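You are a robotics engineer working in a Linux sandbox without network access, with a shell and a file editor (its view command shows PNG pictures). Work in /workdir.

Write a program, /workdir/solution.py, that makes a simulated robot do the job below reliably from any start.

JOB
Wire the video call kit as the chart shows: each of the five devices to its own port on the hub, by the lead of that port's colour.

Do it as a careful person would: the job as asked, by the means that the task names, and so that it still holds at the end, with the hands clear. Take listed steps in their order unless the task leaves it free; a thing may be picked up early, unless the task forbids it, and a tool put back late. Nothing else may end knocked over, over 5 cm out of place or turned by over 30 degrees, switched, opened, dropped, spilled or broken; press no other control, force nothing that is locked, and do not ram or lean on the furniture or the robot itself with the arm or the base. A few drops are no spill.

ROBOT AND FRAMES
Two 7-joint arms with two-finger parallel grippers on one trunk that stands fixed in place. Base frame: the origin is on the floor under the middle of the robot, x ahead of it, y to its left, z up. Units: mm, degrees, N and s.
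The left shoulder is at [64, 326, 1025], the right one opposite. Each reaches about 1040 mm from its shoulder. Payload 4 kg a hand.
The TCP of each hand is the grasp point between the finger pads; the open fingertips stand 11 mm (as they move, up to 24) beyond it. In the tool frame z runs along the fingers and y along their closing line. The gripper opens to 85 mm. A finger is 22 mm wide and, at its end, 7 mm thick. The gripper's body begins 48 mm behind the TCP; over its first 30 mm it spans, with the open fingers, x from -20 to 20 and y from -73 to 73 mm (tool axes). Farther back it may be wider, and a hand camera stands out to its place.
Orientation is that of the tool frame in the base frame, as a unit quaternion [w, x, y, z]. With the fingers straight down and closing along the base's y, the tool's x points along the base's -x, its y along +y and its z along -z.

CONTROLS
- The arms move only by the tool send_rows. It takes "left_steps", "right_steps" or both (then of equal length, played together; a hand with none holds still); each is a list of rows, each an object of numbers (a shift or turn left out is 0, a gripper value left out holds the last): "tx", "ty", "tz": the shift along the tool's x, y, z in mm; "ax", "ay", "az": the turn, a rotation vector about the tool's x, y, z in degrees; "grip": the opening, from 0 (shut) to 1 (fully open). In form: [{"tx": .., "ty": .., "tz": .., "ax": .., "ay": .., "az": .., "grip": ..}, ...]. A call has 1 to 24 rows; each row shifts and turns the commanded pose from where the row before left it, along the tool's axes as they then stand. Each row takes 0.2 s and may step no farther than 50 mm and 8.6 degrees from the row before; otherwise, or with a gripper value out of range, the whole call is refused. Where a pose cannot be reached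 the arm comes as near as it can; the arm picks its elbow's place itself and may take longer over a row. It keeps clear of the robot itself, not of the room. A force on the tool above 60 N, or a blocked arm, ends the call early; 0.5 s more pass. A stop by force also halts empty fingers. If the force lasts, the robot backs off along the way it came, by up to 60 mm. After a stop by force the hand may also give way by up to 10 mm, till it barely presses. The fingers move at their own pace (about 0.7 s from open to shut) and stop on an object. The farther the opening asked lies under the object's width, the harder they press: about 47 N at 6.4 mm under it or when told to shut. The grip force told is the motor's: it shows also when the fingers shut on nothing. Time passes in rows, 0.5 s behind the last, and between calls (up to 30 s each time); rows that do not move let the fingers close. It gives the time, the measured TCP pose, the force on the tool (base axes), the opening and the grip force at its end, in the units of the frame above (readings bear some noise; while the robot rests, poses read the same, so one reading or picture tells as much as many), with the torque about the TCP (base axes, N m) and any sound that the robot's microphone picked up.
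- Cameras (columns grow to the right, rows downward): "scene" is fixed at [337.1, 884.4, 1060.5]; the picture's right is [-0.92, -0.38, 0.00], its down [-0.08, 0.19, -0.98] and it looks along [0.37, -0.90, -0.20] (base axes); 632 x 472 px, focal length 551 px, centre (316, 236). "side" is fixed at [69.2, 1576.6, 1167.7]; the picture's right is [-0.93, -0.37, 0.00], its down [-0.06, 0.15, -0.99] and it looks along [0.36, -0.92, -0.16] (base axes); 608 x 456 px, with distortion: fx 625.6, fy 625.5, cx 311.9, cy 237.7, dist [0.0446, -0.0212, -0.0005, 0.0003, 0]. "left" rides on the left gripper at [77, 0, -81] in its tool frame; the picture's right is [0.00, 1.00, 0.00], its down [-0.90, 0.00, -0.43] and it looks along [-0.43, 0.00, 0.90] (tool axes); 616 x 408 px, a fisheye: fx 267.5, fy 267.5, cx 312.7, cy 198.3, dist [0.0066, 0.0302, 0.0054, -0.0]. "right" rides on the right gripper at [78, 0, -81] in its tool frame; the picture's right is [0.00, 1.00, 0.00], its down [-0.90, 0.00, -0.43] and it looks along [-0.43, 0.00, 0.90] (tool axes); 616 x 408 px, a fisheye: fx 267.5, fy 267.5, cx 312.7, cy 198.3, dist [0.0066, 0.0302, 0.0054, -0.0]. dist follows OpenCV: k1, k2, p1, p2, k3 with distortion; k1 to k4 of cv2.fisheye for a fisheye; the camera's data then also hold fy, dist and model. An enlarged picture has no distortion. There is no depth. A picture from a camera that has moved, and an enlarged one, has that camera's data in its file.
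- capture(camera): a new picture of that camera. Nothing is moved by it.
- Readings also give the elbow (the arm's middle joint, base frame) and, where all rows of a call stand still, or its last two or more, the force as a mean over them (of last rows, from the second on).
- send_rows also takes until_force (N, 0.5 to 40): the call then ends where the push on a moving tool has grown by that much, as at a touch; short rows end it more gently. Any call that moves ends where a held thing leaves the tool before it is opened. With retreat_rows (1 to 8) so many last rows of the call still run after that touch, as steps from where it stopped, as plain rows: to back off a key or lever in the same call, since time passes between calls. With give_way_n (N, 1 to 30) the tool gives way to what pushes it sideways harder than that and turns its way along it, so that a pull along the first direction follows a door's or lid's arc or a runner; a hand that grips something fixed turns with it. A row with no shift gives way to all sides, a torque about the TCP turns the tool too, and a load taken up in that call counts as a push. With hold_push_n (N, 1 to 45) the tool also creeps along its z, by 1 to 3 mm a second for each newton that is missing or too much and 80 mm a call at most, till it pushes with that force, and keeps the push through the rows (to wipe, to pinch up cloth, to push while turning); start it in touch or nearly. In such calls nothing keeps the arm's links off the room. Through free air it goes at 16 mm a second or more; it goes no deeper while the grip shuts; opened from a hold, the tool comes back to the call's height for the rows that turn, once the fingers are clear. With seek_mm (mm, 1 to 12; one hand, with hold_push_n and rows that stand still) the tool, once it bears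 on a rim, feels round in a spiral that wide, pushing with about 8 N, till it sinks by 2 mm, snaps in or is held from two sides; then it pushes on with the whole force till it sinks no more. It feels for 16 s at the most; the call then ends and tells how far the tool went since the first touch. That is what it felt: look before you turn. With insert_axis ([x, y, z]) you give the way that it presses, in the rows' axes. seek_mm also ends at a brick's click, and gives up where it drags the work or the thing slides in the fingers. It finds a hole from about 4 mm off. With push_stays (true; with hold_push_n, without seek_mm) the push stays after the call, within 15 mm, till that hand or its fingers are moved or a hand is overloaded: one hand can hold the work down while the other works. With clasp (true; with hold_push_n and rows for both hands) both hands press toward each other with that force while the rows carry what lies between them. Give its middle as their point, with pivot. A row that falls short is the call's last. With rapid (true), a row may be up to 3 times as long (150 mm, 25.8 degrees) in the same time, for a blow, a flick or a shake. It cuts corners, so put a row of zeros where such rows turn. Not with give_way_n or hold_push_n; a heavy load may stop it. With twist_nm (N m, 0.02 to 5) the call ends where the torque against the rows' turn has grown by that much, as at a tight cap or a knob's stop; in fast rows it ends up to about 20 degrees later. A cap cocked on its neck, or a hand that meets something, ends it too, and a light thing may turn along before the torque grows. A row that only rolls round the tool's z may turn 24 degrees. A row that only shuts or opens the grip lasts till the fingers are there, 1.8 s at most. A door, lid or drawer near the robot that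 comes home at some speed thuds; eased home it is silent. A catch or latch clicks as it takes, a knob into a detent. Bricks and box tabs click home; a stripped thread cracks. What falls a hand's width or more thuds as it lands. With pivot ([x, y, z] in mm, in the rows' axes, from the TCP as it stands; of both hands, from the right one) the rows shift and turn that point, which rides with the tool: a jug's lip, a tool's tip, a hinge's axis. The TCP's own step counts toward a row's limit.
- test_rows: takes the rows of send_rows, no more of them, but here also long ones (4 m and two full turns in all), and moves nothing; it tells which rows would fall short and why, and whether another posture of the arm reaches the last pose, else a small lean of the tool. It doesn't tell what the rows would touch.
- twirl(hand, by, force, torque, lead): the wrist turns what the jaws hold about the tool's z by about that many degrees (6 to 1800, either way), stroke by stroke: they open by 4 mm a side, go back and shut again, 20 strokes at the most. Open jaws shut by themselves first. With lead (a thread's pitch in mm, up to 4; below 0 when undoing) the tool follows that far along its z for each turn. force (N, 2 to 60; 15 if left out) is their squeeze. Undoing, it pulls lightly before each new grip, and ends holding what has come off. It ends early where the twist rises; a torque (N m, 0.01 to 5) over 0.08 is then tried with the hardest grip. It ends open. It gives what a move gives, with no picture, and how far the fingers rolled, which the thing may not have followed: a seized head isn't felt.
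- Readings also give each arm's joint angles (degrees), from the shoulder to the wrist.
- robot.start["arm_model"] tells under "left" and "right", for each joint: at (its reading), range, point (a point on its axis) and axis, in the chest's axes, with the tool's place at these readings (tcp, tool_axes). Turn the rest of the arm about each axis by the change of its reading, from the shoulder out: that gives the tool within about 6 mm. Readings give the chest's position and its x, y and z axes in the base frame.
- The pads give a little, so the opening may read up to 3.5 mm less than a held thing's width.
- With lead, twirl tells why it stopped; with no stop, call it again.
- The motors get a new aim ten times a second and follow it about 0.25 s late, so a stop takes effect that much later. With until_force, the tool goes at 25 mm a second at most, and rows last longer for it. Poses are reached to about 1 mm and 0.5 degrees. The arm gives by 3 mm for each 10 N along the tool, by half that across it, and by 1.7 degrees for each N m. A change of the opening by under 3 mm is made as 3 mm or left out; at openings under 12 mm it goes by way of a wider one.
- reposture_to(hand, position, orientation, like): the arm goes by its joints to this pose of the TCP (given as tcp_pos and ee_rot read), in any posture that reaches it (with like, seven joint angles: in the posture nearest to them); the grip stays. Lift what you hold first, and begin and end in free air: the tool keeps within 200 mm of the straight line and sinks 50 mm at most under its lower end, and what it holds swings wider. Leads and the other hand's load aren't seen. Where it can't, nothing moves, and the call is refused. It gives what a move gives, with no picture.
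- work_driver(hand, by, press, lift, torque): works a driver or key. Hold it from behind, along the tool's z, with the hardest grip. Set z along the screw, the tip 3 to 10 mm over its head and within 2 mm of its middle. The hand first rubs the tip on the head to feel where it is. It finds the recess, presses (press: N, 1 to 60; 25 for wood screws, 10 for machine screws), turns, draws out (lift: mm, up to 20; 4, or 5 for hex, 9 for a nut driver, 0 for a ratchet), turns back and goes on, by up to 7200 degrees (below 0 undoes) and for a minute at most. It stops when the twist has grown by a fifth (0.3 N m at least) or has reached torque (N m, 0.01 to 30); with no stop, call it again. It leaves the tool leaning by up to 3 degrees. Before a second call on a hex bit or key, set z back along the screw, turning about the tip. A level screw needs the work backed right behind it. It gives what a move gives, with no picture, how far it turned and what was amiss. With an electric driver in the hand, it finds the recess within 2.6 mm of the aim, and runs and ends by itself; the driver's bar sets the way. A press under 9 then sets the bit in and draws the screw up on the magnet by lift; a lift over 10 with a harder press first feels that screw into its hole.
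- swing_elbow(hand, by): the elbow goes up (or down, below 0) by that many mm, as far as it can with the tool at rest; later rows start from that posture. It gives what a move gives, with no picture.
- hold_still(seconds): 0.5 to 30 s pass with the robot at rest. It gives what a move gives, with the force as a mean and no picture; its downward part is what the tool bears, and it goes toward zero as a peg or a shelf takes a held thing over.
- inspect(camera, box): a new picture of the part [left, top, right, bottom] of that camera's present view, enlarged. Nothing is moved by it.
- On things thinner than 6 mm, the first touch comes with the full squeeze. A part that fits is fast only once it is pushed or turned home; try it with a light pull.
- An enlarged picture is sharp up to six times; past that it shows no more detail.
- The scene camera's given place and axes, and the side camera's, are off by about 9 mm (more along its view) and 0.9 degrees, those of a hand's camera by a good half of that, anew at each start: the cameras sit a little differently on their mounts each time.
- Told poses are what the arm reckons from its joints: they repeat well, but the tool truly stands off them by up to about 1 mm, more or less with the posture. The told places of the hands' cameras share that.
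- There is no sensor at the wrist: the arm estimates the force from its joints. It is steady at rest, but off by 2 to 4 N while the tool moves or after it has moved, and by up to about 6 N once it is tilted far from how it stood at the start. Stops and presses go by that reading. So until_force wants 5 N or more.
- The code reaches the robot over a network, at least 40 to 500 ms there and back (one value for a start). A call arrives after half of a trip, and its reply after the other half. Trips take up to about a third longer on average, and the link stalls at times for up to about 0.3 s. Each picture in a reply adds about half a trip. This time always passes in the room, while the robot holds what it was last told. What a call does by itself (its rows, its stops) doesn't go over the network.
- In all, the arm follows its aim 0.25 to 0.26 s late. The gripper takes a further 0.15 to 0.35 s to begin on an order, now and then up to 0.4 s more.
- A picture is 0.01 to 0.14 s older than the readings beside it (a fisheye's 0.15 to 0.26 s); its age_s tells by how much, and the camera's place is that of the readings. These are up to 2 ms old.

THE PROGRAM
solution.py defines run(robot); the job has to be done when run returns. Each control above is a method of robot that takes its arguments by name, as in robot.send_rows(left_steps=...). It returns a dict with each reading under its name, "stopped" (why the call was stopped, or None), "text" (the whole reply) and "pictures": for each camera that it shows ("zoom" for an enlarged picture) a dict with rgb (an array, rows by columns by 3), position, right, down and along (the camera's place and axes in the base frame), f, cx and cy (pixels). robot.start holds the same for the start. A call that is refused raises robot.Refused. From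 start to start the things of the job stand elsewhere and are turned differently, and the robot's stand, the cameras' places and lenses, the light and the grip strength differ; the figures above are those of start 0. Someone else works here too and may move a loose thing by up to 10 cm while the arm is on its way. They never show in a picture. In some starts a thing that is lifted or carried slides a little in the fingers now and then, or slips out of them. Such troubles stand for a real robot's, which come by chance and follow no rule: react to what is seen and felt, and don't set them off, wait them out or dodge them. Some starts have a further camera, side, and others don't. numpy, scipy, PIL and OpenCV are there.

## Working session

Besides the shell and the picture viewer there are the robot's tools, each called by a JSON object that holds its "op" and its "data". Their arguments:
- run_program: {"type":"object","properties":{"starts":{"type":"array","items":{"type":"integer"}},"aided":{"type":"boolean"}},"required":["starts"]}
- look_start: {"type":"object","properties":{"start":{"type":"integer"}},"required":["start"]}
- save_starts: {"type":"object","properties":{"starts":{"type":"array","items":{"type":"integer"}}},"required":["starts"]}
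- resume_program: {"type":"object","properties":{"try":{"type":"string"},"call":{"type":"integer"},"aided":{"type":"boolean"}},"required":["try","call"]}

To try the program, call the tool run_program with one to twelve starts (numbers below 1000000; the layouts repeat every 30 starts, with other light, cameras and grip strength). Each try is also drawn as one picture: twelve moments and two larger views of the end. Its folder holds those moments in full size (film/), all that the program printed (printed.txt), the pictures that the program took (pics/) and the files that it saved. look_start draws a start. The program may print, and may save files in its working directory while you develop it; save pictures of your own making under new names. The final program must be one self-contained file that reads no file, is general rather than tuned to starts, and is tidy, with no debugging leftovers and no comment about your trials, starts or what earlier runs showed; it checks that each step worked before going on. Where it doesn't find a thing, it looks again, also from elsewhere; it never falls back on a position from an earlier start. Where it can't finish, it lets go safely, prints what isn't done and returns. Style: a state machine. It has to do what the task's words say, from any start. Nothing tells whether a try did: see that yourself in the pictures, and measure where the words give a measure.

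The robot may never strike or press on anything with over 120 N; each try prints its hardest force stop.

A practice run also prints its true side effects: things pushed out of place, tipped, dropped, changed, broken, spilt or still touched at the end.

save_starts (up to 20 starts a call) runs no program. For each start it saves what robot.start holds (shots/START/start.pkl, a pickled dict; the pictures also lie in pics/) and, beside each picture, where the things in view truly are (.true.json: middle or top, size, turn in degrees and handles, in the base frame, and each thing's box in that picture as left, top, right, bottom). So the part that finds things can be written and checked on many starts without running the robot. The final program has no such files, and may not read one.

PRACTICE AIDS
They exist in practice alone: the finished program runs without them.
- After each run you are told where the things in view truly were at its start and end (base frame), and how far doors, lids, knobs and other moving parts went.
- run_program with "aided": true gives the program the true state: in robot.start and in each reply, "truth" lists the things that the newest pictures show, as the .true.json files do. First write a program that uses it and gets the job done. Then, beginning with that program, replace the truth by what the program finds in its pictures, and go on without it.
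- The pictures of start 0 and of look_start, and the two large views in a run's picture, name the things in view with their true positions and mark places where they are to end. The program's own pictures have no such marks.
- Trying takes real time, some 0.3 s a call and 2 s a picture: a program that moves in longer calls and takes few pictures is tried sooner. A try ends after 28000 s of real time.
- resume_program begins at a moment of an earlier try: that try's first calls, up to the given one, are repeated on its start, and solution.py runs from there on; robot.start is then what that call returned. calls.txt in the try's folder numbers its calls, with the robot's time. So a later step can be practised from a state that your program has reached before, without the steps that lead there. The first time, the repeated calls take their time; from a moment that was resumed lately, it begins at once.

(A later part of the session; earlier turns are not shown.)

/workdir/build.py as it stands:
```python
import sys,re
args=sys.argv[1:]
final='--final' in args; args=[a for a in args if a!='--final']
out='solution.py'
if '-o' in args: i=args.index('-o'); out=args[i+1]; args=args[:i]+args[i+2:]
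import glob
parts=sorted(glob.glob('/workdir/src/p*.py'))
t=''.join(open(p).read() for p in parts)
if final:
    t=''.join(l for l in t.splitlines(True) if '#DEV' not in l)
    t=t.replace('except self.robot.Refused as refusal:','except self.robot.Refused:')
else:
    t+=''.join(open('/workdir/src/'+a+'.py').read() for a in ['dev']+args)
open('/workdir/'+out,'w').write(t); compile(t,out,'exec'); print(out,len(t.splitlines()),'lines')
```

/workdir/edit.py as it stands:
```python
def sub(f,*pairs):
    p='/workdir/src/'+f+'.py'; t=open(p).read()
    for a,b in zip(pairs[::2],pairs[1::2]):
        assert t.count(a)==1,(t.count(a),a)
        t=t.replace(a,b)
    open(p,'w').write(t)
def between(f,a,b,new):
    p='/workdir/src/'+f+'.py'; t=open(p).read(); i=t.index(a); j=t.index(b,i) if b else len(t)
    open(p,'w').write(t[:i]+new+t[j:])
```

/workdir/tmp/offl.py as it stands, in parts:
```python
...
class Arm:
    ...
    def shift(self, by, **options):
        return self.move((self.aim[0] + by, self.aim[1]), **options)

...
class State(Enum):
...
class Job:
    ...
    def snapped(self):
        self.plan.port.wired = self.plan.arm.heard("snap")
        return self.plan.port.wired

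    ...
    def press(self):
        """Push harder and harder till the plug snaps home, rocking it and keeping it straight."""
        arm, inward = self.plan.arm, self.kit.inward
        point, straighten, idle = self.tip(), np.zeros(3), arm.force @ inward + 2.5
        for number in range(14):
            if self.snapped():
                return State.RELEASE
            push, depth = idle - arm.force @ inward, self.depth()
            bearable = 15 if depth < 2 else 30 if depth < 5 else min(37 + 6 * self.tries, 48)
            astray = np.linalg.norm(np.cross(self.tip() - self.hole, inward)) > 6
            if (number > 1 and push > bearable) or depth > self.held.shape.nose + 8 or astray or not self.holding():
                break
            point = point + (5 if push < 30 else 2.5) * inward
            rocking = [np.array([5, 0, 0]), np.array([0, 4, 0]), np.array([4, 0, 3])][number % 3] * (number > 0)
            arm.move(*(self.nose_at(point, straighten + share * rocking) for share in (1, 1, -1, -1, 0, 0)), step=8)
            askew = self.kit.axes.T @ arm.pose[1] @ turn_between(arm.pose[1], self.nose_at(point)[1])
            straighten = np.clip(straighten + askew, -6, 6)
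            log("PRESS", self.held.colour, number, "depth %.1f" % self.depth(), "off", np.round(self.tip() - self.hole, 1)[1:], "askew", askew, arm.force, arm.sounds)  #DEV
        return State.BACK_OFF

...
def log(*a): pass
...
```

```bash
cd /workdir; sed -n 1,60p src/p1_base.py; grep -n "class Arm" -A400 src/p1_base.py | sed 's/^[0-9]*[-:]//' | sed -n 1,220p
```

```text
"""Wire a video call kit: every lead joins the two ports that bear its colour.

Lengths are in mm and angles in degrees, in the base frame. A plug's frame has its origin in the
middle of the body, x toward the nose and z up. The ports stand in a row and face the robot.
"""
from collections import Counter, namedtuple
from enum import Enum, auto
from functools import lru_cache, partial
from itertools import permutations, product

import cv2
import numpy as np
from scipy.optimize import least_squares
from scipy.spatial.transform import Rotation

Shape = namedtuple("Shape", "colour kind width height nose nose_width")
SHAPES = {shape.colour: shape for shape in (
    Shape("red", "round", 12, 12, 14, 3.5),
    Shape("green", "flat", 16, 14, 13, 11.7),
    Shape("blue", "flat", 17, 11, 9, 12),
    Shape("yellow", "flat", 16, 14, 13, 11.7),
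    Shape("white", "flat", 21, 12, 9, 14),
)}
COLOURS = list(SHAPES)
BODY, RELIEF, CORD = 30.0, 10.0, 4.0   # lengths of a plug's body and strain relief; cord diameter
FRAME = np.array([30.0, 22.0])         # the coloured frame round a port
PORT_HEIGHT = 41.8                     # of the ports over the table
KIT_HEIGHT = 135.0                     # of the tallest front among the devices
SLACK = 210.0                          # by which a cord is longer than the way between its ports
FULL_OPENING = 85.0
TIP = 24.0                             # nearly shut fingertips beyond the TCP
X, Y, Z = np.eye(3)


# ---------------------------------------------------------------- geometry

def unit(v):
    return v / (np.linalg.norm(v, axis=-1, keepdims=True) + 1e-12)


def turn(vector):
    """The rotation matrix of a rotation vector."""
    return Rotation.from_rotvec(vector, degrees=True).as_matrix()


def turn_between(a, b):
    """The rotation vector, in a's axes, that takes a to b."""
    return Rotation.from_matrix(a.T @ b).as_rotvec(degrees=True)


def wrap(angle):
    return (angle + 180) % 360 - 180


def heading(v):
    return np.degrees(np.arctan2(v[1], v[0]))


def tool_axes(yaw=0.0, tilt=0.0, lean=0.0):
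    """Fingers down, camera behind them; tilted back toward the camera, leant to the right."""
class Arm:
    """One arm with its gripper and camera. Rows continue from the aim, so the aim is tracked."""

    def __init__(self, robot, name, readings):
        self.robot, self.name, self.readings = robot, name, readings
        self.sounds = ""
        self.side = 1 if name == "left" else -1
        self.read_model(readings["arm_model"][name])
        self.aim = self.pose
        position, axes = self.pose
        lens = View(readings["pictures"][name])
        self.mount = lens.placed(axes.T @ (lens.position - position), axes.T @ lens.axes)
        self.mount_error = np.zeros(6)

    def read_model(self, model):
        """Link lengths and joint senses, from the arm stretched out with all joints at zero."""
        chest = np.array(self.readings["chest axes"]).T
        origin = np.array(self.readings["chest position"])
        points = np.array([*model["point"], model["tcp"]]) @ chest.T + origin
        axes = unit(np.array([*model["axis"], *model["tool_axes"]]) @ chest.T)
        for i, angle in enumerate(model["at"]):
            back = turn(-angle * axes[i])
            points[i + 1:] = (points[i + 1:] - points[i]) @ back.T + points[i]
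            axes[i + 1:] = axes[i + 1:] @ back.T
        self.shoulder = np.array([*points[0, :2], points[1, 2]])
        self.upper, self.fore, self.hand = np.diff(points[1::2, 2])
        self.sense = np.ones(7)
        self.sense[::2] = np.sign(axes[:7:2, 2])
        self.zero_axes = axes[7:].T
        self.limits = np.array(model["range"]) + [4, -4]

    @property
    def pose(self):
        w, x, y, z = self.readings[self.name + "_ee_rot"]
        return (np.array(self.readings[self.name + "_tcp_pos"], float),
                Rotation.from_quat([x, y, z, w]).as_matrix())

    @property
    def joints(self):
        return np.array(self.readings[self.name + "_joint angles"])

    @property
    def flipped(self):
        return bool(self.joints[5] < 0)

    @property
    def force(self):
        return np.array(self.readings[self.name + "_ft_force"])

    @property
    def opening(self):
        return self.readings[self.name + "_grip_width"]

    def note(self, reply):
        self.readings = reply
        self.sounds += str(reply.get("heard", ""))

    def heard(self, sound):
        """Whether this sound came since it was last asked for."""
        came, self.sounds = sound in self.sounds, self.sounds.replace(sound, "")
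        return came

    def spare_reach(self, position, axes):
        wrist = position - self.hand * axes[:, 2]
        return self.upper + self.fore - np.linalg.norm(wrist - self.shoulder)

    def posture(self, position, axes, flipped):
        """Joint angles for a pose, elbow up and out; None if it is out of reach."""
        if self.spare_reach(position, axes) < 8:
            return None
        wrist = position - self.hand * axes[:, 2] - self.shoulder
        distance, toward = np.linalg.norm(wrist), unit(wrist)
        along = (self.upper ** 2 - self.fore ** 2 + distance ** 2) / (2 * distance)
        up = unit(Z - toward[2] * toward) * np.sqrt(max(self.upper ** 2 - along ** 2, 0))
        for swivel in (60, 45, 75, 30):
            elbow = along * toward + turn(-self.side * swivel * toward) @ up
            frame, angles = np.eye(3), []
            for link in (elbow, wrist - elbow, axes[:, 2]):
                v = frame.T @ unit(link)
                angles += [heading(v), np.degrees(np.arccos(np.clip(v[2], -1, 1)))]
                frame = frame @ turn(angles[-2] * Z) @ turn(angles[-1] * Y)
            angles.append(heading((frame.T @ axes @ self.zero_axes.T)[:, 0]))
            if flipped:
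                angles[4:] = angles[4] + 180, -angles[5], angles[6] + 180
            angles = wrap(np.array(angles) * self.sense)
            if (angles > self.limits[:, 0]).all() and (angles < self.limits[:, 1]).all():
                return angles
        return None

    def can_follow(self, poses, flipped):
        """Whether the arm reaches all along these poses with its wrist this way round."""
        if any(self.spare_reach(*pose) < 12 for pose in poses):
            return False
        last = None
        for (position, axes), (goal, goal_axes) in zip(poses, poses[1:]):
            rotation = turn_between(axes, goal_axes)
            for share in np.linspace(0, 1, int(np.linalg.norm(rotation) / 25) + 2):
                angles = self.posture(position + share * (goal - position),
                                      axes @ turn(share * rotation), flipped)
                if angles is None or (last is not None and np.abs(angles - last).max() > 180):
                    return False
                last = angles
        return True

    def arrived(self, within=4.0):
        (position, axes), (aim, aim_axes) = self.pose, self.aim
        return (np.linalg.norm(position - aim) < within
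                and np.linalg.norm(turn_between(axes, aim_axes)) < within)

    def reckon(self):
        """In free air, take the pose for the aim if long moves have let them drift apart."""
        if not self.arrived(2):
            self.aim = self.pose

    def jump(self, position, axes, flipped=None):
        """Go through free air by the joints; the wrist stays as it is unless told or forced."""
        for flip in ((self.flipped, not self.flipped) if flipped is None else (flipped,)):
            like = self.posture(position, axes, flip)
            if like is None:
                continue
            x, y, z, w = Rotation.from_matrix(axes).as_quat().tolist()
            try:
                self.note(self.robot.reposture_to(
                    hand=self.name, position=position.tolist(), orientation=[w, x, y, z],
                    like=like.tolist()))
            except self.robot.Refused as refusal:
                log("refused", self.name, position, refusal)  #DEV
                continue
            self.aim = self.pose if self.readings["stopped"] else (position, axes)
            log_arm("jump", self)  #DEV
            return not self.readings["stopped"] and self.arrived()
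        return False

    def send(self, rows, aims, **options):
        """Play rows that lead through these aims. False if they were stopped or fell short.

        A touch leaves the aim on the rows' line; any other stop leaves it where the tool is.
        """
        self.note(self.robot.send_rows(**{self.name + "_steps": rows}, **options))
        stopped = "out of reach" if "out of reach" in self.readings["text"] else self.readings["stopped"]
        if not stopped:
            self.aim = aims[-1]
        elif "row's line" in stopped:
            line = [(a + share * (b - a), axes @ turn(share * turn_between(axes, next_axes)))
                    for (a, axes), (b, next_axes) in zip([self.aim, *aims], aims)
                    for share in np.linspace(0, 1, 20)]
            self.aim = min(line, key=lambda pose: np.linalg.norm(pose[0] - self.pose[0]))
        else:
            self.aim = self.pose
        log_arm("rows %d %s" % (len(rows), options or ""), self)  #DEV
        if stopped == "out of reach": log("SHORT", [l for l in self.readings["text"].splitlines() if "out of reach" in l])  #DEV
        return not stopped

    def move(self, *poses, step=40.0, opening=None, **options):
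        """Move along straight lines through the poses. False if the move was stopped."""
        rows, aims = [], []
        position, axes = self.aim
        for goal, goal_axes in poses:
            shift, rotation = goal - position, turn_between(axes, goal_axes)
            count = int(max(np.linalg.norm(shift) / step, np.linalg.norm(rotation) / 8)) + 1
            for _ in range(count):
                values = (np.r_[axes.T @ shift, rotation] / count).tolist()
                rows.append(dict(zip(("tx", "ty", "tz", "ax", "ay", "az"), values)))
                position, axes = position + shift / count, axes @ turn(rotation / count)
                aims.append((position, axes))
        if opening is not None:
            rows[0]["grip"] = float(opening / FULL_OPENING)
        return all(self.send(rows[first:first + 24], aims[first:first + 24], **options)
                   for first in range(0, len(rows), 24))

    def haul(self, poses, force):
        """Carry something through the poses, feeling for a pull. False if that was cut short."""
        for goal, goal_axes in poses:
            position, axes = self.aim
            shift, rotation = goal - position, turn_between(axes, goal_axes)
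            count = int(max(np.linalg.norm(shift) / 150, np.linalg.norm(rotation) / 25)) + 1
            for share in np.arange(1, count + 1) / count:
                stop = position + share * shift, axes @ turn(share * rotation)
                if not (self.move(stop, step=14, until_force=force) and self.arrived(12)):
                    return False
                self.reckon()
                self.spread_elbow()
        return True

    def settle(self, pose, step=10.0):
        """Move to a pose in free air, and take out what the readings then show to be amiss."""
        self.move(pose, step=step)
        for _ in range(2):
            shift, rotation = pose[0] - self.pose[0], turn_between(self.pose[1], pose[1])
            if np.linalg.norm(shift) > 0.7 or np.linalg.norm(rotation) > 0.7:
                self.move((self.aim[0] + 0.8 * shift, self.aim[1] @ turn(0.8 * rotation)))

    def shift(self, by, **options):
        return self.move((self.aim[0] + by, self.aim[1]), **options)

    def grip(self, opening):
        self.send([{"grip": float(opening / FULL_OPENING)}], [self.aim])
        return self.opening

    def swing_up(self, height):
        """Raise the tool by turning the whole arm about the shoulder, which needs no other joint."""
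        position, axes = self.aim
        way = position - self.shoulder
        angle = np.degrees((height - position[2]) / np.linalg.norm(way))
        swings = [turn(share * angle * unit(np.cross(way, Z))) for share in np.linspace(0.25, 1, 4)]
        self.move(*((self.shoulder + swing @ way, swing @ axes) for swing in swings))

    def spread_elbow(self):
        """Bring the elbow back out if it has drifted up over the shoulder, where the joints run out."""
        position, axes = self.pose
        wanted = self.posture(position, axes, self.flipped)
        outward = self.side * np.cross(Z, position - self.hand * axes[:, 2] - self.shoulder)
        outside = (self.readings[self.name + "_elbow"] - self.shoulder) @ outward > 0
        if outside and wanted is not None and abs(wanted[1]) - abs(self.joints[1]) > 7:
            now, then = self.upper * np.cos(np.radians([self.joints[1], wanted[1]]))
            self.note(self.robot.swing_elbow(hand=self.name, by=float(then - now)))
            self.aim = self.pose
            log_arm("swing %.0f %s" % (then - now, wanted.round().astype(int).tolist()), self)  #DEV

    def camera(self, position, axes):
```

```bash
cd /workdir; ./py - <<'EOF'
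from edit import *
sub('p5_job',
'''            if self.snapped():
                return State.RELEASE
            push, depth = idle - arm.force @ inward, self.depth()
''','''            push, depth = idle - arm.force @ inward, self.depth()
            if self.snapped():
                if push < 22:    # it may have caught a little short of the face
                    arm.shift(9 * inward, step=1.5, until_force=float(min(27 - push, 20)))
                    log("FLUSH %.0f" % push, "depth %.1f %.1f" % (depth, self.depth()), arm.force)  #DEV
                return State.RELEASE
''')
EOF
python3 build.py
```

```text
solution.py 1885 lines
```

{"op": "run_program", "data": {"starts": [600,602,603,604,607,611,612,615,618,621,623,626]}}

```text
start 600: the program ran to its end; ended at 1549 s after 736 calls; force stops 0; side effects: none; picture: runs/041_start600/film.png
truly, at the start (base frame, mm): blue lead middle [642.0, 183.0, 742.0]; blue plug middle [645.0, 305.0, 745.0], turned -7.0 degrees; blue plug middle [689.0, 299.0, 745.0], turned -8.0 degrees; yellow lead middle [606.0, -246.0, 744.0]; yellow plug middle [540.0, -161.0, 747.0], turned 28.0 degrees; yellow plug middle [577.0, -143.0, 747.0], turned 24.0 degrees; green lead middle [547.0, -9.0, 743.0]; green plug middle [568.0, 108.0, 747.0], turned -21.0 degrees; green plug middle [609.0, 93.0, 747.0], turned -21.0 degrees; red lead middle [543.0, 193.0, 743.0]; red plug middle [551.0, 314.0, 746.0], turned -6.0 degrees; red plug middle [595.0, 309.0, 746.0], turned -6.0 degrees; white lead middle [652.0, -173.0, 743.0]; white plug middle [641.0, -6.0, 746.0], turned -6.0 degrees; white plug middle [682.0, -24.0, 746.0], turned 0.0 degrees
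truly, at the end (base frame, mm): blue lead middle [615.0, 310.0, 762.0]; blue plug middle [686.0, 155.0, 781.0], turned -92.0 degrees; blue plug middle [689.0, 449.0, 781.0], turned -88.0 degrees; yellow lead middle [594.0, 267.0, 770.0]; yellow plug middle [691.0, 318.0, 782.0], turned -90.0 degrees; yellow plug middle [688.0, 198.0, 782.0], turned 90.0 degrees; green lead middle [585.0, 10.0, 761.0]; green plug middle [690.0, 109.0, 782.0], turned -87.0 degrees; green plug middle [691.0, -90.0, 782.0], turned -91.0 degrees; red lead middle [621.0, -95.0, 770.0]; red plug middle [689.0, 21.0, 782.0], turned -89.0 degrees; red plug middle [692.0, -208.0, 782.0], turned -90.0 degrees; white lead middle [588.0, -139.0, 763.0]; white plug middle [689.0, -335.0, 782.0], turned -91.0 degrees; white plug middle [687.0, 64.0, 782.0], turned -86.0 degrees

start 602: the program ran to its end; ended at 1368 s after 636 calls; force stops 0; side effects: none; picture: runs/041_start602/film.png
truly, at the start (base frame, mm): blue lead middle [667.0, 171.0, 742.0]; blue plug middle [638.0, 301.0, 745.0], turned 10.0 degrees; blue plug middle [682.0, 309.0, 745.0], turned 10.0 degrees; yellow lead middle [626.0, -281.0, 743.0]; yellow plug middle [588.0, -182.0, 747.0], turned 9.0 degrees; yellow plug middle [631.0, -175.0, 747.0], turned 9.0 degrees; green lead middle [588.0, -14.0, 743.0]; green plug middle [571.0, 102.0, 747.0], turned 4.0 degrees; green plug middle [615.0, 105.0, 747.0], turned 4.0 degrees; red lead middle [546.0, 348.0, 743.0]; red plug middle [584.0, 467.0, 746.0], turned -28.0 degrees; red plug middle [622.0, 446.0, 746.0], turned -28.0 degrees; white lead middle [678.0, -217.0, 773.0]; white plug middle [621.0, -81.0, 746.0], turned 17.0 degrees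; white plug middle [663.0, -68.0, 746.0], turned 17.0 degrees
truly, at the end (base frame, mm): blue lead middle [583.0, 314.0, 768.0]; blue plug middle [689.0, 449.0, 782.0], turned -89.0 degrees; blue plug middle [689.0, 154.0, 782.0], turned 89.0 degrees; yellow lead middle [601.0, 260.0, 769.0]; yellow plug middle [691.0, 198.0, 782.0], turned -91.0 degrees; yellow plug middle [691.0, 318.0, 782.0], turned -90.0 degrees; green lead middle [587.0, 13.0, 761.0]; green plug middle [691.0, 109.0, 782.0], turned -90.0 degrees; green plug middle [691.0, -90.0, 782.0], turned -90.0 degrees; red lead middle [584.0, -92.0, 763.0]; red plug middle [692.0, 22.0, 782.0], turned -90.0 degrees; red plug middle [692.0, -208.0, 782.0], turned -90.0 degrees; white lead middle [577.0, -134.0, 759.0]; white plug middle [689.0, -334.0, 782.0], turned -93.0 degrees; white plug middle [689.0, 66.0, 782.0], turned 91.0 degrees

start 603: the program ran to its end; ended at 1910 s after 743 calls; force stops 0; side effects: none; picture: runs/041_start603/film.png
truly, at the start (base frame, mm): blue lead middle [663.0, 275.0, 742.0]; blue plug middle [644.0, 408.0, 745.0], turned 6.0 degrees; blue plug middle [688.0, 412.0, 745.0], turned 6.0 degrees; yellow lead middle [564.0, -200.0, 745.0]; yellow plug middle [548.0, -93.0, 747.0], turned -2.0 degrees; yellow plug middle [585.0, -98.0, 747.0], turned 0.0 degrees; green lead middle [536.0, 70.0, 743.0]; green plug middle [543.0, 190.0, 747.0], turned -14.0 degrees; green plug middle [586.0, 179.0, 747.0], turned -14.0 degrees; red lead middle [586.0, 469.0, 743.0]; red plug middle [634.0, 585.0, 746.0], turned -33.0 degrees; red plug middle [671.0, 561.0, 746.0], turned -33.0 degrees; white lead middle [585.0, -103.0, 742.0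]; white plug middle [625.0, 52.0, 746.0], turned -22.0 degrees; white plug middle [666.0, 35.0, 746.0], turned -23.0 degrees
truly, at the end (base frame, mm): blue lead middle [580.0, 360.0, 771.0]; blue plug middle [686.0, 498.0, 782.0], turned -87.0 degrees; blue plug middle [687.0, 204.0, 781.0], turned 89.0 degrees; yellow lead middle [601.0, 309.0, 772.0]; yellow plug middle [692.0, 248.0, 782.0], turned -91.0 degrees; yellow plug middle [692.0, 368.0, 782.0], turned -90.0 degrees; green lead middle [616.0, 52.0, 771.0]; green plug middle [689.0, 159.0, 782.0], turned -88.0 degrees; green plug middle [691.0, -40.0, 782.0], turned -91.0 degrees; red lead middle [584.0, -38.0, 762.0]; red plug middle [690.0, 72.0, 782.0], turned -90.0 degrees; red plug middle [692.0, -158.0, 781.0], turned -90.0 degrees; white lead middle [586.0, -80.0, 773.0]; white plug middle [689.0, 116.0, 782.0], turned -90.0 degrees; white plug middle [689.0, -285.0, 782.0], turned 89.0 degrees

start 604: the program ran to its end; ended at 2235 s after 780 calls; force stops 0; side effects: none; picture: runs/041_start604/film.png
truly, at the start (base frame, mm): blue lead middle [598.0, 329.0, 742.0]; blue plug middle [640.0, 460.0, 745.0], turned -27.0 degrees; blue plug middle [679.0, 439.0, 745.0], turned -27.0 degrees; yellow lead middle [595.0, -201.0, 743.0]; yellow plug middle [540.0, -109.0, 747.0], turned 19.0 degrees; yellow plug middle [582.0, -96.0, 747.0], turned 19.0 degrees; green lead middle [563.0, 3.0, 743.0]; green plug middle [528.0, 118.0, 747.0], turned 6.0 degrees; green plug middle [572.0, 123.0, 747.0], turned 6.0 degrees; red lead middle [510.0, 269.0, 742.0]; red plug middle [523.0, 393.0, 746.0], turned -16.0 degrees; red plug middle [565.0, 381.0, 746.0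], turned -16.0 degrees; white lead middle [572.0, -151.0, 747.0]; white plug middle [640.0, -13.0, 746.0], turned -30.0 degrees; white plug middle [678.0, -35.0, 746.0], turned -31.0 degrees
truly, at the end (base frame, mm): blue lead middle [601.0, 354.0, 758.0]; blue plug middle [686.0, 206.0, 781.0], turned -95.0 degrees; blue plug middle [689.0, 499.0, 782.0], turned -88.0 degrees; yellow lead middle [599.0, 309.0, 762.0]; yellow plug middle [691.0, 248.0, 782.0], turned -90.0 degrees; yellow plug middle [690.0, 367.0, 782.0], turned -90.0 degrees; green lead middle [585.0, 63.0, 761.0]; green plug middle [691.0, 159.0, 782.0], turned -89.0 degrees; green plug middle [688.0, -40.0, 782.0], turned -91.0 degrees; red lead middle [586.0, -41.0, 760.0]; red plug middle [692.0, 72.0, 782.0], turned -90.0 degrees; red plug middle [692.0, -158.0, 782.0], turned -90.0 degrees; white lead middle [574.0, -81.0, 761.0]; white plug middle [689.0, -285.0, 782.0], turned -91.0 degrees; white plug middle [689.0, 115.0, 782.0], turned 92.0 degrees

start 607: the program ran to its end; ended at 1557 s after 619 calls; force stops 0; side effects: none; picture: runs/041_start607/film.png
truly, at the start (base frame, mm): blue lead middle [575.0, 308.0, 742.0]; blue plug middle [624.0, 436.0, 745.0], turned -30.0 degrees; blue plug middle [662.0, 413.0, 745.0], turned -30.0 degrees; yellow lead middle [593.0, -200.0, 743.0]; yellow plug middle [532.0, -112.0, 747.0], turned 23.0 degrees; yellow plug middle [572.0, -95.0, 747.0], turned 23.0 degrees; green lead middle [559.0, -1.0, 743.0]; green plug middle [515.0, 101.0, 747.0], turned 15.0 degrees; green plug middle [558.0, 112.0, 747.0], turned 15.0 degrees; red lead middle [637.0, 403.0, 746.0]; red plug middle [599.0, 520.0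, 746.0], turned 7.0 degrees; red plug middle [642.0, 526.0, 746.0], turned 7.0 degrees; white lead middle [614.0, -30.0, 746.0]; white plug middle [620.0, 128.0, 746.0], turned -12.0 degrees; white plug middle [664.0, 119.0, 746.0], turned -12.0 degrees
truly, at the end (base frame, mm): blue lead middle [600.0, 350.0, 763.0]; blue plug middle [689.0, 204.0, 782.0], turned -91.0 degrees; blue plug middle [688.0, 499.0, 781.0], turned -87.0 degrees; yellow lead middle [591.0, 307.0, 760.0]; yellow plug middle [689.0, 367.0, 782.0], turned -88.0 degrees; yellow plug middle [691.0, 248.0, 782.0], turned -91.0 degrees; green lead middle [614.0, 62.0, 770.0]; green plug middle [691.0, -40.0, 782.0], turned -91.0 degrees; green plug middle [690.0, 159.0, 782.0], turned -88.0 degrees; red lead middle [582.0, -45.0, 763.0]; red plug middle [689.0, 72.0, 782.0], turned -90.0 degrees; red plug middle [690.0, -158.0, 782.0], turned -90.0 degrees; white lead middle [572.0, -85.0, 755.0]; white plug middle [689.0, 116.0, 782.0], turned -90.0 degrees; white plug middle [689.0, -285.0, 782.0], turned -91.0 degrees

start 611: the program ran to its end; ended at 1237 s after 614 calls; force stops 0; side effects: none; picture: runs/041_start611/film.png
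truly, at the start (base frame, mm): blue lead middle [626.0, 162.0, 742.0]; blue plug middle [621.0, 302.0, 745.0], turned -24.0 degrees; blue plug middle [662.0, 285.0, 745.0], turned -24.0 degrees; yellow lead middle [531.0, -218.0, 743.0]; yellow plug middle [508.0, -113.0, 747.0], turned 0.0 degrees; yellow plug middle [552.0, -113.0, 747.0], turned 0.0 degrees; green lead middle [591.0, 13.0, 743.0]; green plug middle [552.0, 124.0, 747.0], turned 15.0 degrees; green plug middle [595.0, 135.0, 747.0], turned 15.0 degrees; red lead middle [597.0, 368.0, 743.0]; red plug middle [572.0, 475.0, 746.0], turned 25.0 degrees; red plug middle [611.0, 494.0, 746.0], turned 25.0 degrees; white lead middle [645.0, -127.0, 742.0]; white plug middle [627.0, 32.0, 746.0], turned -2.0 degrees; white plug middle [671.0, 31.0, 746.0], turned -2.0 degrees
truly, at the end (base frame, mm): blue lead middle [587.0, 306.0, 760.0]; blue plug middle [689.0, 155.0, 783.0], turned -93.0 degrees; blue plug middle [689.0, 449.0, 782.0], turned 91.0 degrees; yellow lead middle [589.0, 257.0, 768.0]; yellow plug middle [689.0, 318.0, 782.0], turned -89.0 degrees; yellow plug middle [690.0, 198.0, 782.0], turned -90.0 degrees; green lead middle [633.0, -13.0, 768.0]; green plug middle [691.0, 109.0, 782.0], turned -89.0 degrees; green plug middle [691.0, -90.0, 782.0], turned -91.0 degrees; red lead middle [587.0, -82.0, 761.0]; red plug middle [692.0, 22.0, 782.0], turned -89.0 degrees; red plug middle [692.0, -208.0, 782.0], turned -90.0 degrees; white lead middle [609.0, -135.0, 756.0]; white plug middle [689.0, -335.0, 782.0], turned -91.0 degrees; white plug middle [689.0, 66.0, 782.0], turned -90.0 degrees

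start 612: the program ran to its end; ended at 1602 s after 635 calls; force stops 0; side effects: none; picture: runs/041_start612/film.png
truly, at the start (base frame, mm): blue lead middle [639.0, 277.0, 742.0]; blue plug middle [639.0, 417.0, 745.0], turned -18.0 degrees; blue plug middle [681.0, 403.0, 745.0], turned -19.0 degrees; yellow lead middle [535.0, -149.0, 743.0]; yellow plug middle [543.0, -42.0, 747.0], turned -16.0 degrees; yellow plug middle [585.0, -54.0, 747.0], turned -16.0 degrees; green lead middle [572.0, 71.0, 743.0]; green plug middle [556.0, 190.0, 747.0], turned -2.0 degrees; green plug middle [600.0, 188.0, 747.0], turned -5.0 degrees; red lead middle [643.0, 473.0, 743.0]; red plug middle [647.0, 565.0, 746.0], turned 29.0 degrees; red plug middle [685.0, 586.0, 746.0], turned 28.0 degrees; white lead middle [641.0, -53.0, 742.0]; white plug middle [611.0, 103.0, 746.0], turned 2.0 degrees; white plug middle [653.0, 106.0, 746.0], turned 4.0 degrees
truly, at the end (base frame, mm): blue lead middle [604.0, 403.0, 761.0]; blue plug middle [689.0, 254.0, 782.0], turned -91.0 degrees; blue plug middle [690.0, 550.0, 782.0], turned -90.0 degrees; yellow lead middle [591.0, 356.0, 762.0]; yellow plug middle [690.0, 417.0, 782.0], turned -89.0 degrees; yellow plug middle [691.0, 298.0, 782.0], turned -90.0 degrees; green lead middle [590.0, 87.0, 761.0]; green plug middle [689.0, 209.0, 782.0], turned -87.0 degrees; green plug middle [689.0, 9.0, 782.0], turned -89.0 degrees; red lead middle [603.0, 15.0, 776.0]; red plug middle [689.0, 122.0, 782.0], turned 90.0 degrees; red plug middle [692.0, -108.0, 782.0], turned -90.0 degrees; white lead middle [576.0, -31.0, 769.0]; white plug middle [689.0, 165.0, 782.0], turned -89.0 degrees; white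 plug middle [689.0, -235.0, 782.0], turned 89.0 degrees

start 615: the program ran to its end; ended at 1547 s after 606 calls; force stops 0; side effects: none; picture: runs/041_start615/film.png
truly, at the start (base frame, mm): blue lead middle [616.0, 347.0, 743.0]; blue plug middle [626.0, 487.0, 745.0], turned -23.0 degrees; blue plug middle [667.0, 470.0, 745.0], turned -23.0 degrees; yellow lead middle [492.0, -138.0, 742.0]; yellow plug middle [520.0, -35.0, 747.0], turned -27.0 degrees; yellow plug middle [559.0, -55.0, 747.0], turned -27.0 degrees; green lead middle [489.0, 111.0, 742.0]; green plug middle [519.0, 227.0, 747.0], turned -25.0 degrees; green plug middle [559.0, 209.0, 747.0], turned -25.0 degrees; red lead middle [656.0, 251.0, 743.0]; red plug middle [634.0, 374.0, 746.0], turned 0.0 degrees; red plug middle [678.0, 374.0, 746.0], turned 0.0 degrees; white lead middle [621.0, -50.0, 742.0]; white plug middle [618.0, 113.0, 746.0], turned -22.0 degrees; white plug middle [659.0, 97.0, 746.0], turned -22.0 degrees
truly, at the end (base frame, mm): blue lead middle [582.0, 355.0, 760.0]; blue plug middle [689.0, 204.0, 782.0], turned 88.0 degrees; blue plug middle [690.0, 500.0, 782.0], turned 91.0 degrees; yellow lead middle [592.0, 307.0, 762.0]; yellow plug middle [692.0, 368.0, 782.0], turned -90.0 degrees; yellow plug middle [691.0, 248.0, 782.0], turned -89.0 degrees; green lead middle [623.0, 47.0, 771.0]; green plug middle [688.0, 158.0, 782.0], turned -87.0 degrees; green plug middle [690.0, -40.0, 782.0], turned -91.0 degrees; red lead middle [584.0, -44.0, 763.0]; red plug middle [690.0, 72.0, 782.0], turned -90.0 degrees; red plug middle [692.0, -158.0, 782.0], turned -90.0 degrees; white lead middle [627.0, -100.0, 759.0]; white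 plug middle [689.0, 116.0, 782.0], turned -90.0 degrees; white plug middle [689.0, -285.0, 782.0], turned -90.0 degrees

start 618: the program ran to its end; ended at 1451 s after 686 calls; force stops 0; side effects: none; picture: runs/041_start618/film.png
truly, at the start (base frame, mm): blue lead middle [669.0, 239.0, 742.0]; blue plug middle [624.0, 363.0, 745.0], turned 21.0 degrees; blue plug middle [665.0, 379.0, 745.0], turned 21.0 degrees; yellow lead middle [576.0, -205.0, 743.0]; yellow plug middle [547.0, -102.0, 747.0], turned 3.0 degrees; yellow plug middle [591.0, -99.0, 747.0], turned 3.0 degrees; green lead middle [488.0, 53.0, 742.0]; green plug middle [535.0, 164.0, 747.0], turned -33.0 degrees; green plug middle [571.0, 140.0, 747.0], turned -33.0 degrees; red lead middle [602.0, 392.0, 743.0]; red plug middle [615.0, 504.0, 746.0], turned 4.0 degrees; red plug middle [659.0, 506.0, 746.0], turned 4.0 degrees; white lead middle [650.0, -118.0, 742.0]; white plug middle [638.0, 36.0, 746.0], turned 7.0 degrees; white plug middle [681.0, 42.0, 746.0], turned 7.0 degrees
truly, at the end (base frame, mm): blue lead middle [626.0, 322.0, 770.0]; blue plug middle [687.0, 153.0, 782.0], turned -88.0 degrees; blue plug middle [689.0, 450.0, 781.0], turned -90.0 degrees; yellow lead middle [592.0, 256.0, 762.0]; yellow plug middle [691.0, 317.0, 782.0], turned -89.0 degrees; yellow plug middle [691.0, 198.0, 782.0], turned -91.0 degrees; green lead middle [616.0, 2.0, 769.0]; green plug middle [690.0, 109.0, 782.0], turned -87.0 degrees; green plug middle [691.0, -90.0, 782.0], turned -91.0 degrees; red lead middle [588.0, -81.0, 761.0]; red plug middle [692.0, 22.0, 782.0], turned -90.0 degrees; red plug middle [692.0, -208.0, 781.0], turned -90.0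 degrees; white lead middle [582.0, -136.0, 757.0]; white plug middle [689.0, -335.0, 781.0], turned -90.0 degrees; white plug middle [689.0, 66.0, 782.0], turned 90.0 degrees

start 621: the program ran to its end; ended at 2248 s after 989 calls; force stops 0; side effects: none; picture: runs/041_start621/film.png
truly, at the start (base frame, mm): blue lead middle [622.0, 200.0, 742.0]; blue plug middle [641.0, 303.0, 745.0], turned 7.0 degrees; blue plug middle [685.0, 308.0, 745.0], turned 7.0 degrees; yellow lead middle [563.0, -289.0, 743.0]; yellow plug middle [537.0, -185.0, 747.0], turned 2.0 degrees; yellow plug middle [581.0, -184.0, 747.0], turned 2.0 degrees; green lead middle [610.0, -19.0, 743.0]; green plug middle [595.0, 96.0, 747.0], turned 4.0 degrees; green plug middle [639.0, 99.0, 747.0], turned 4.0 degrees; red lead middle [632.0, 375.0, 743.0]; red plug middle [621.0, 472.0, 746.0], turned 31.0 degrees; red plug middle [659.0, 495.0, 746.0], turned 31.0 degrees; white lead middle [647.0, -199.0, 742.0]; white plug middle [638.0, -40.0, 746.0], turned -5.0 degrees; white plug middle [682.0, -44.0, 746.0], turned -5.0 degrees
truly, at the end (base frame, mm): blue lead middle [613.0, 303.0, 786.0]; blue plug middle [689.0, 154.0, 782.0], turned -90.0 degrees; blue plug middle [688.0, 448.0, 783.0], turned 94.0 degrees; yellow lead middle [646.0, 302.0, 780.0]; yellow plug middle [689.0, 199.0, 782.0], turned -92.0 degrees; yellow plug middle [691.0, 318.0, 782.0], turned -90.0 degrees; green lead middle [598.0, 10.0, 765.0]; green plug middle [691.0, 109.0, 782.0], turned -88.0 degrees; green plug middle [691.0, -90.0, 782.0], turned -91.0 degrees; red lead middle [588.0, -90.0, 762.0]; red plug middle [692.0, 22.0, 782.0], turned -90.0 degrees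; red plug middle [691.0, -208.0, 782.0], turned -91.0 degrees; white lead middle [632.0, -156.0, 773.0]; white plug middle [689.0, -335.0, 782.0], turned -90.0 degrees; white plug middle [689.0, 66.0, 782.0], turned 90.0 degrees

start 623: the program ran to its end; ended at 1623 s after 613 calls; force stops 0; side effects: none; picture: runs/041_start623/film.png
truly, at the start (base frame, mm): blue lead middle [600.0, 420.0, 742.0]; blue plug middle [648.0, 551.0, 745.0], turned -36.0 degrees; blue plug middle [684.0, 525.0, 746.0], turned -36.0 degrees; yellow lead middle [546.0, -145.0, 743.0]; yellow plug middle [509.0, -44.0, 747.0], turned 8.0 degrees; yellow plug middle [552.0, -38.0, 747.0], turned 8.0 degrees; green lead middle [646.0, 87.0, 743.0]; green plug middle [584.0, 189.0, 747.0], turned 21.0 degrees; green plug middle [625.0, 205.0, 747.0], turned 21.0 degrees; red lead middle [508.0, 364.0, 742.0]; red plug middle [546.0, 483.0, 746.0], turned -28.0 degrees; red plug middle [585.0, 463.0, 746.0], turned -28.0 degrees; white lead middle [676.0, -39.0, 743.0]; white plug middle [639.0, 104.0, 746.0], turned 28.0 degrees; white plug middle [678.0, 124.0, 746.0], turned 28.0 degrees
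truly, at the end (base frame, mm): blue lead middle [602.0, 402.0, 763.0]; blue plug middle [689.0, 254.0, 782.0], turned -91.0 degrees; blue plug middle [689.0, 549.0, 781.0], turned -89.0 degrees; yellow lead middle [602.0, 358.0, 762.0]; yellow plug middle [690.0, 298.0, 782.0], turned -90.0 degrees; yellow plug middle [690.0, 417.0, 782.0], turned -88.0 degrees; green lead middle [629.0, 78.0, 766.0]; green plug middle [691.0, 209.0, 782.0], turned 91.0 degrees; green plug middle [690.0, 10.0, 782.0], turned -90.0 degrees; red lead middle [588.0, -16.0, 764.0]; red plug middle [689.0, 122.0, 782.0], turned -90.0 degrees; red plug middle [691.0, -108.0, 782.0], turned -90.0 degrees; white lead middle [578.0, -28.0, 759.0]; white plug middle [690.0, 166.0, 782.0], turned -90.0 degrees; white plug middle [689.0, -235.0, 782.0], turned -90.0 degrees

start 626: the program ran to its end; ended at 1411 s after 573 calls; force stops 0; side effects: none; picture: runs/041_start626/film.png
truly, at the start (base frame, mm): blue lead middle [624.0, 218.0, 742.0]; blue plug middle [640.0, 356.0, 745.0], turned -23.0 degrees; blue plug middle [681.0, 340.0, 745.0], turned -23.0 degrees; yellow lead middle [543.0, -225.0, 743.0]; yellow plug middle [545.0, -118.0, 747.0], turned -13.0 degrees; yellow plug middle [588.0, -127.0, 747.0], turned -13.0 degrees; green lead middle [474.0, 93.0, 739.0]; green plug middle [525.0, 201.0, 747.0], turned -36.0 degrees; green plug middle [560.0, 175.0, 747.0], turned -36.0 degrees; red lead middle [492.0, 237.0, 741.0]; red plug middle [541.0, 352.0, 746.0], turned -34.0 degrees; red plug middle [578.0, 328.0, 746.0], turned -34.0 degrees; white lead middle [635.0, -87.0, 742.0]; white plug middle [607.0, 70.0, 746.0], turned 2.0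 degrees; white plug middle [651.0, 72.0, 746.0], turned 2.0 degrees
truly, at the end (base frame, mm): blue lead middle [602.0, 353.0, 761.0]; blue plug middle [686.0, 204.0, 781.0], turned -92.0 degrees; blue plug middle [690.0, 500.0, 782.0], turned -90.0 degrees; yellow lead middle [591.0, 308.0, 761.0]; yellow plug middle [690.0, 368.0, 782.0], turned -91.0 degrees; yellow plug middle [690.0, 248.0, 782.0], turned -90.0 degrees; green lead middle [629.0, 27.0, 771.0]; green plug middle [691.0, 159.0, 782.0], turned -88.0 degrees; green plug middle [688.0, -40.0, 782.0], turned -92.0 degrees; red lead middle [621.0, -51.0, 775.0]; red plug middle [692.0, 71.0, 782.0], turned -89.0 degrees; red plug middle [690.0, -158.0, 782.0], turned -90.0 degrees; white lead middle [608.0, -85.0, 757.0]; white plug middle [689.0, -285.0, 782.0], turned -90.0 degrees; white plug middle [689.0, 115.0, 782.0], turned -90.0 degrees
```

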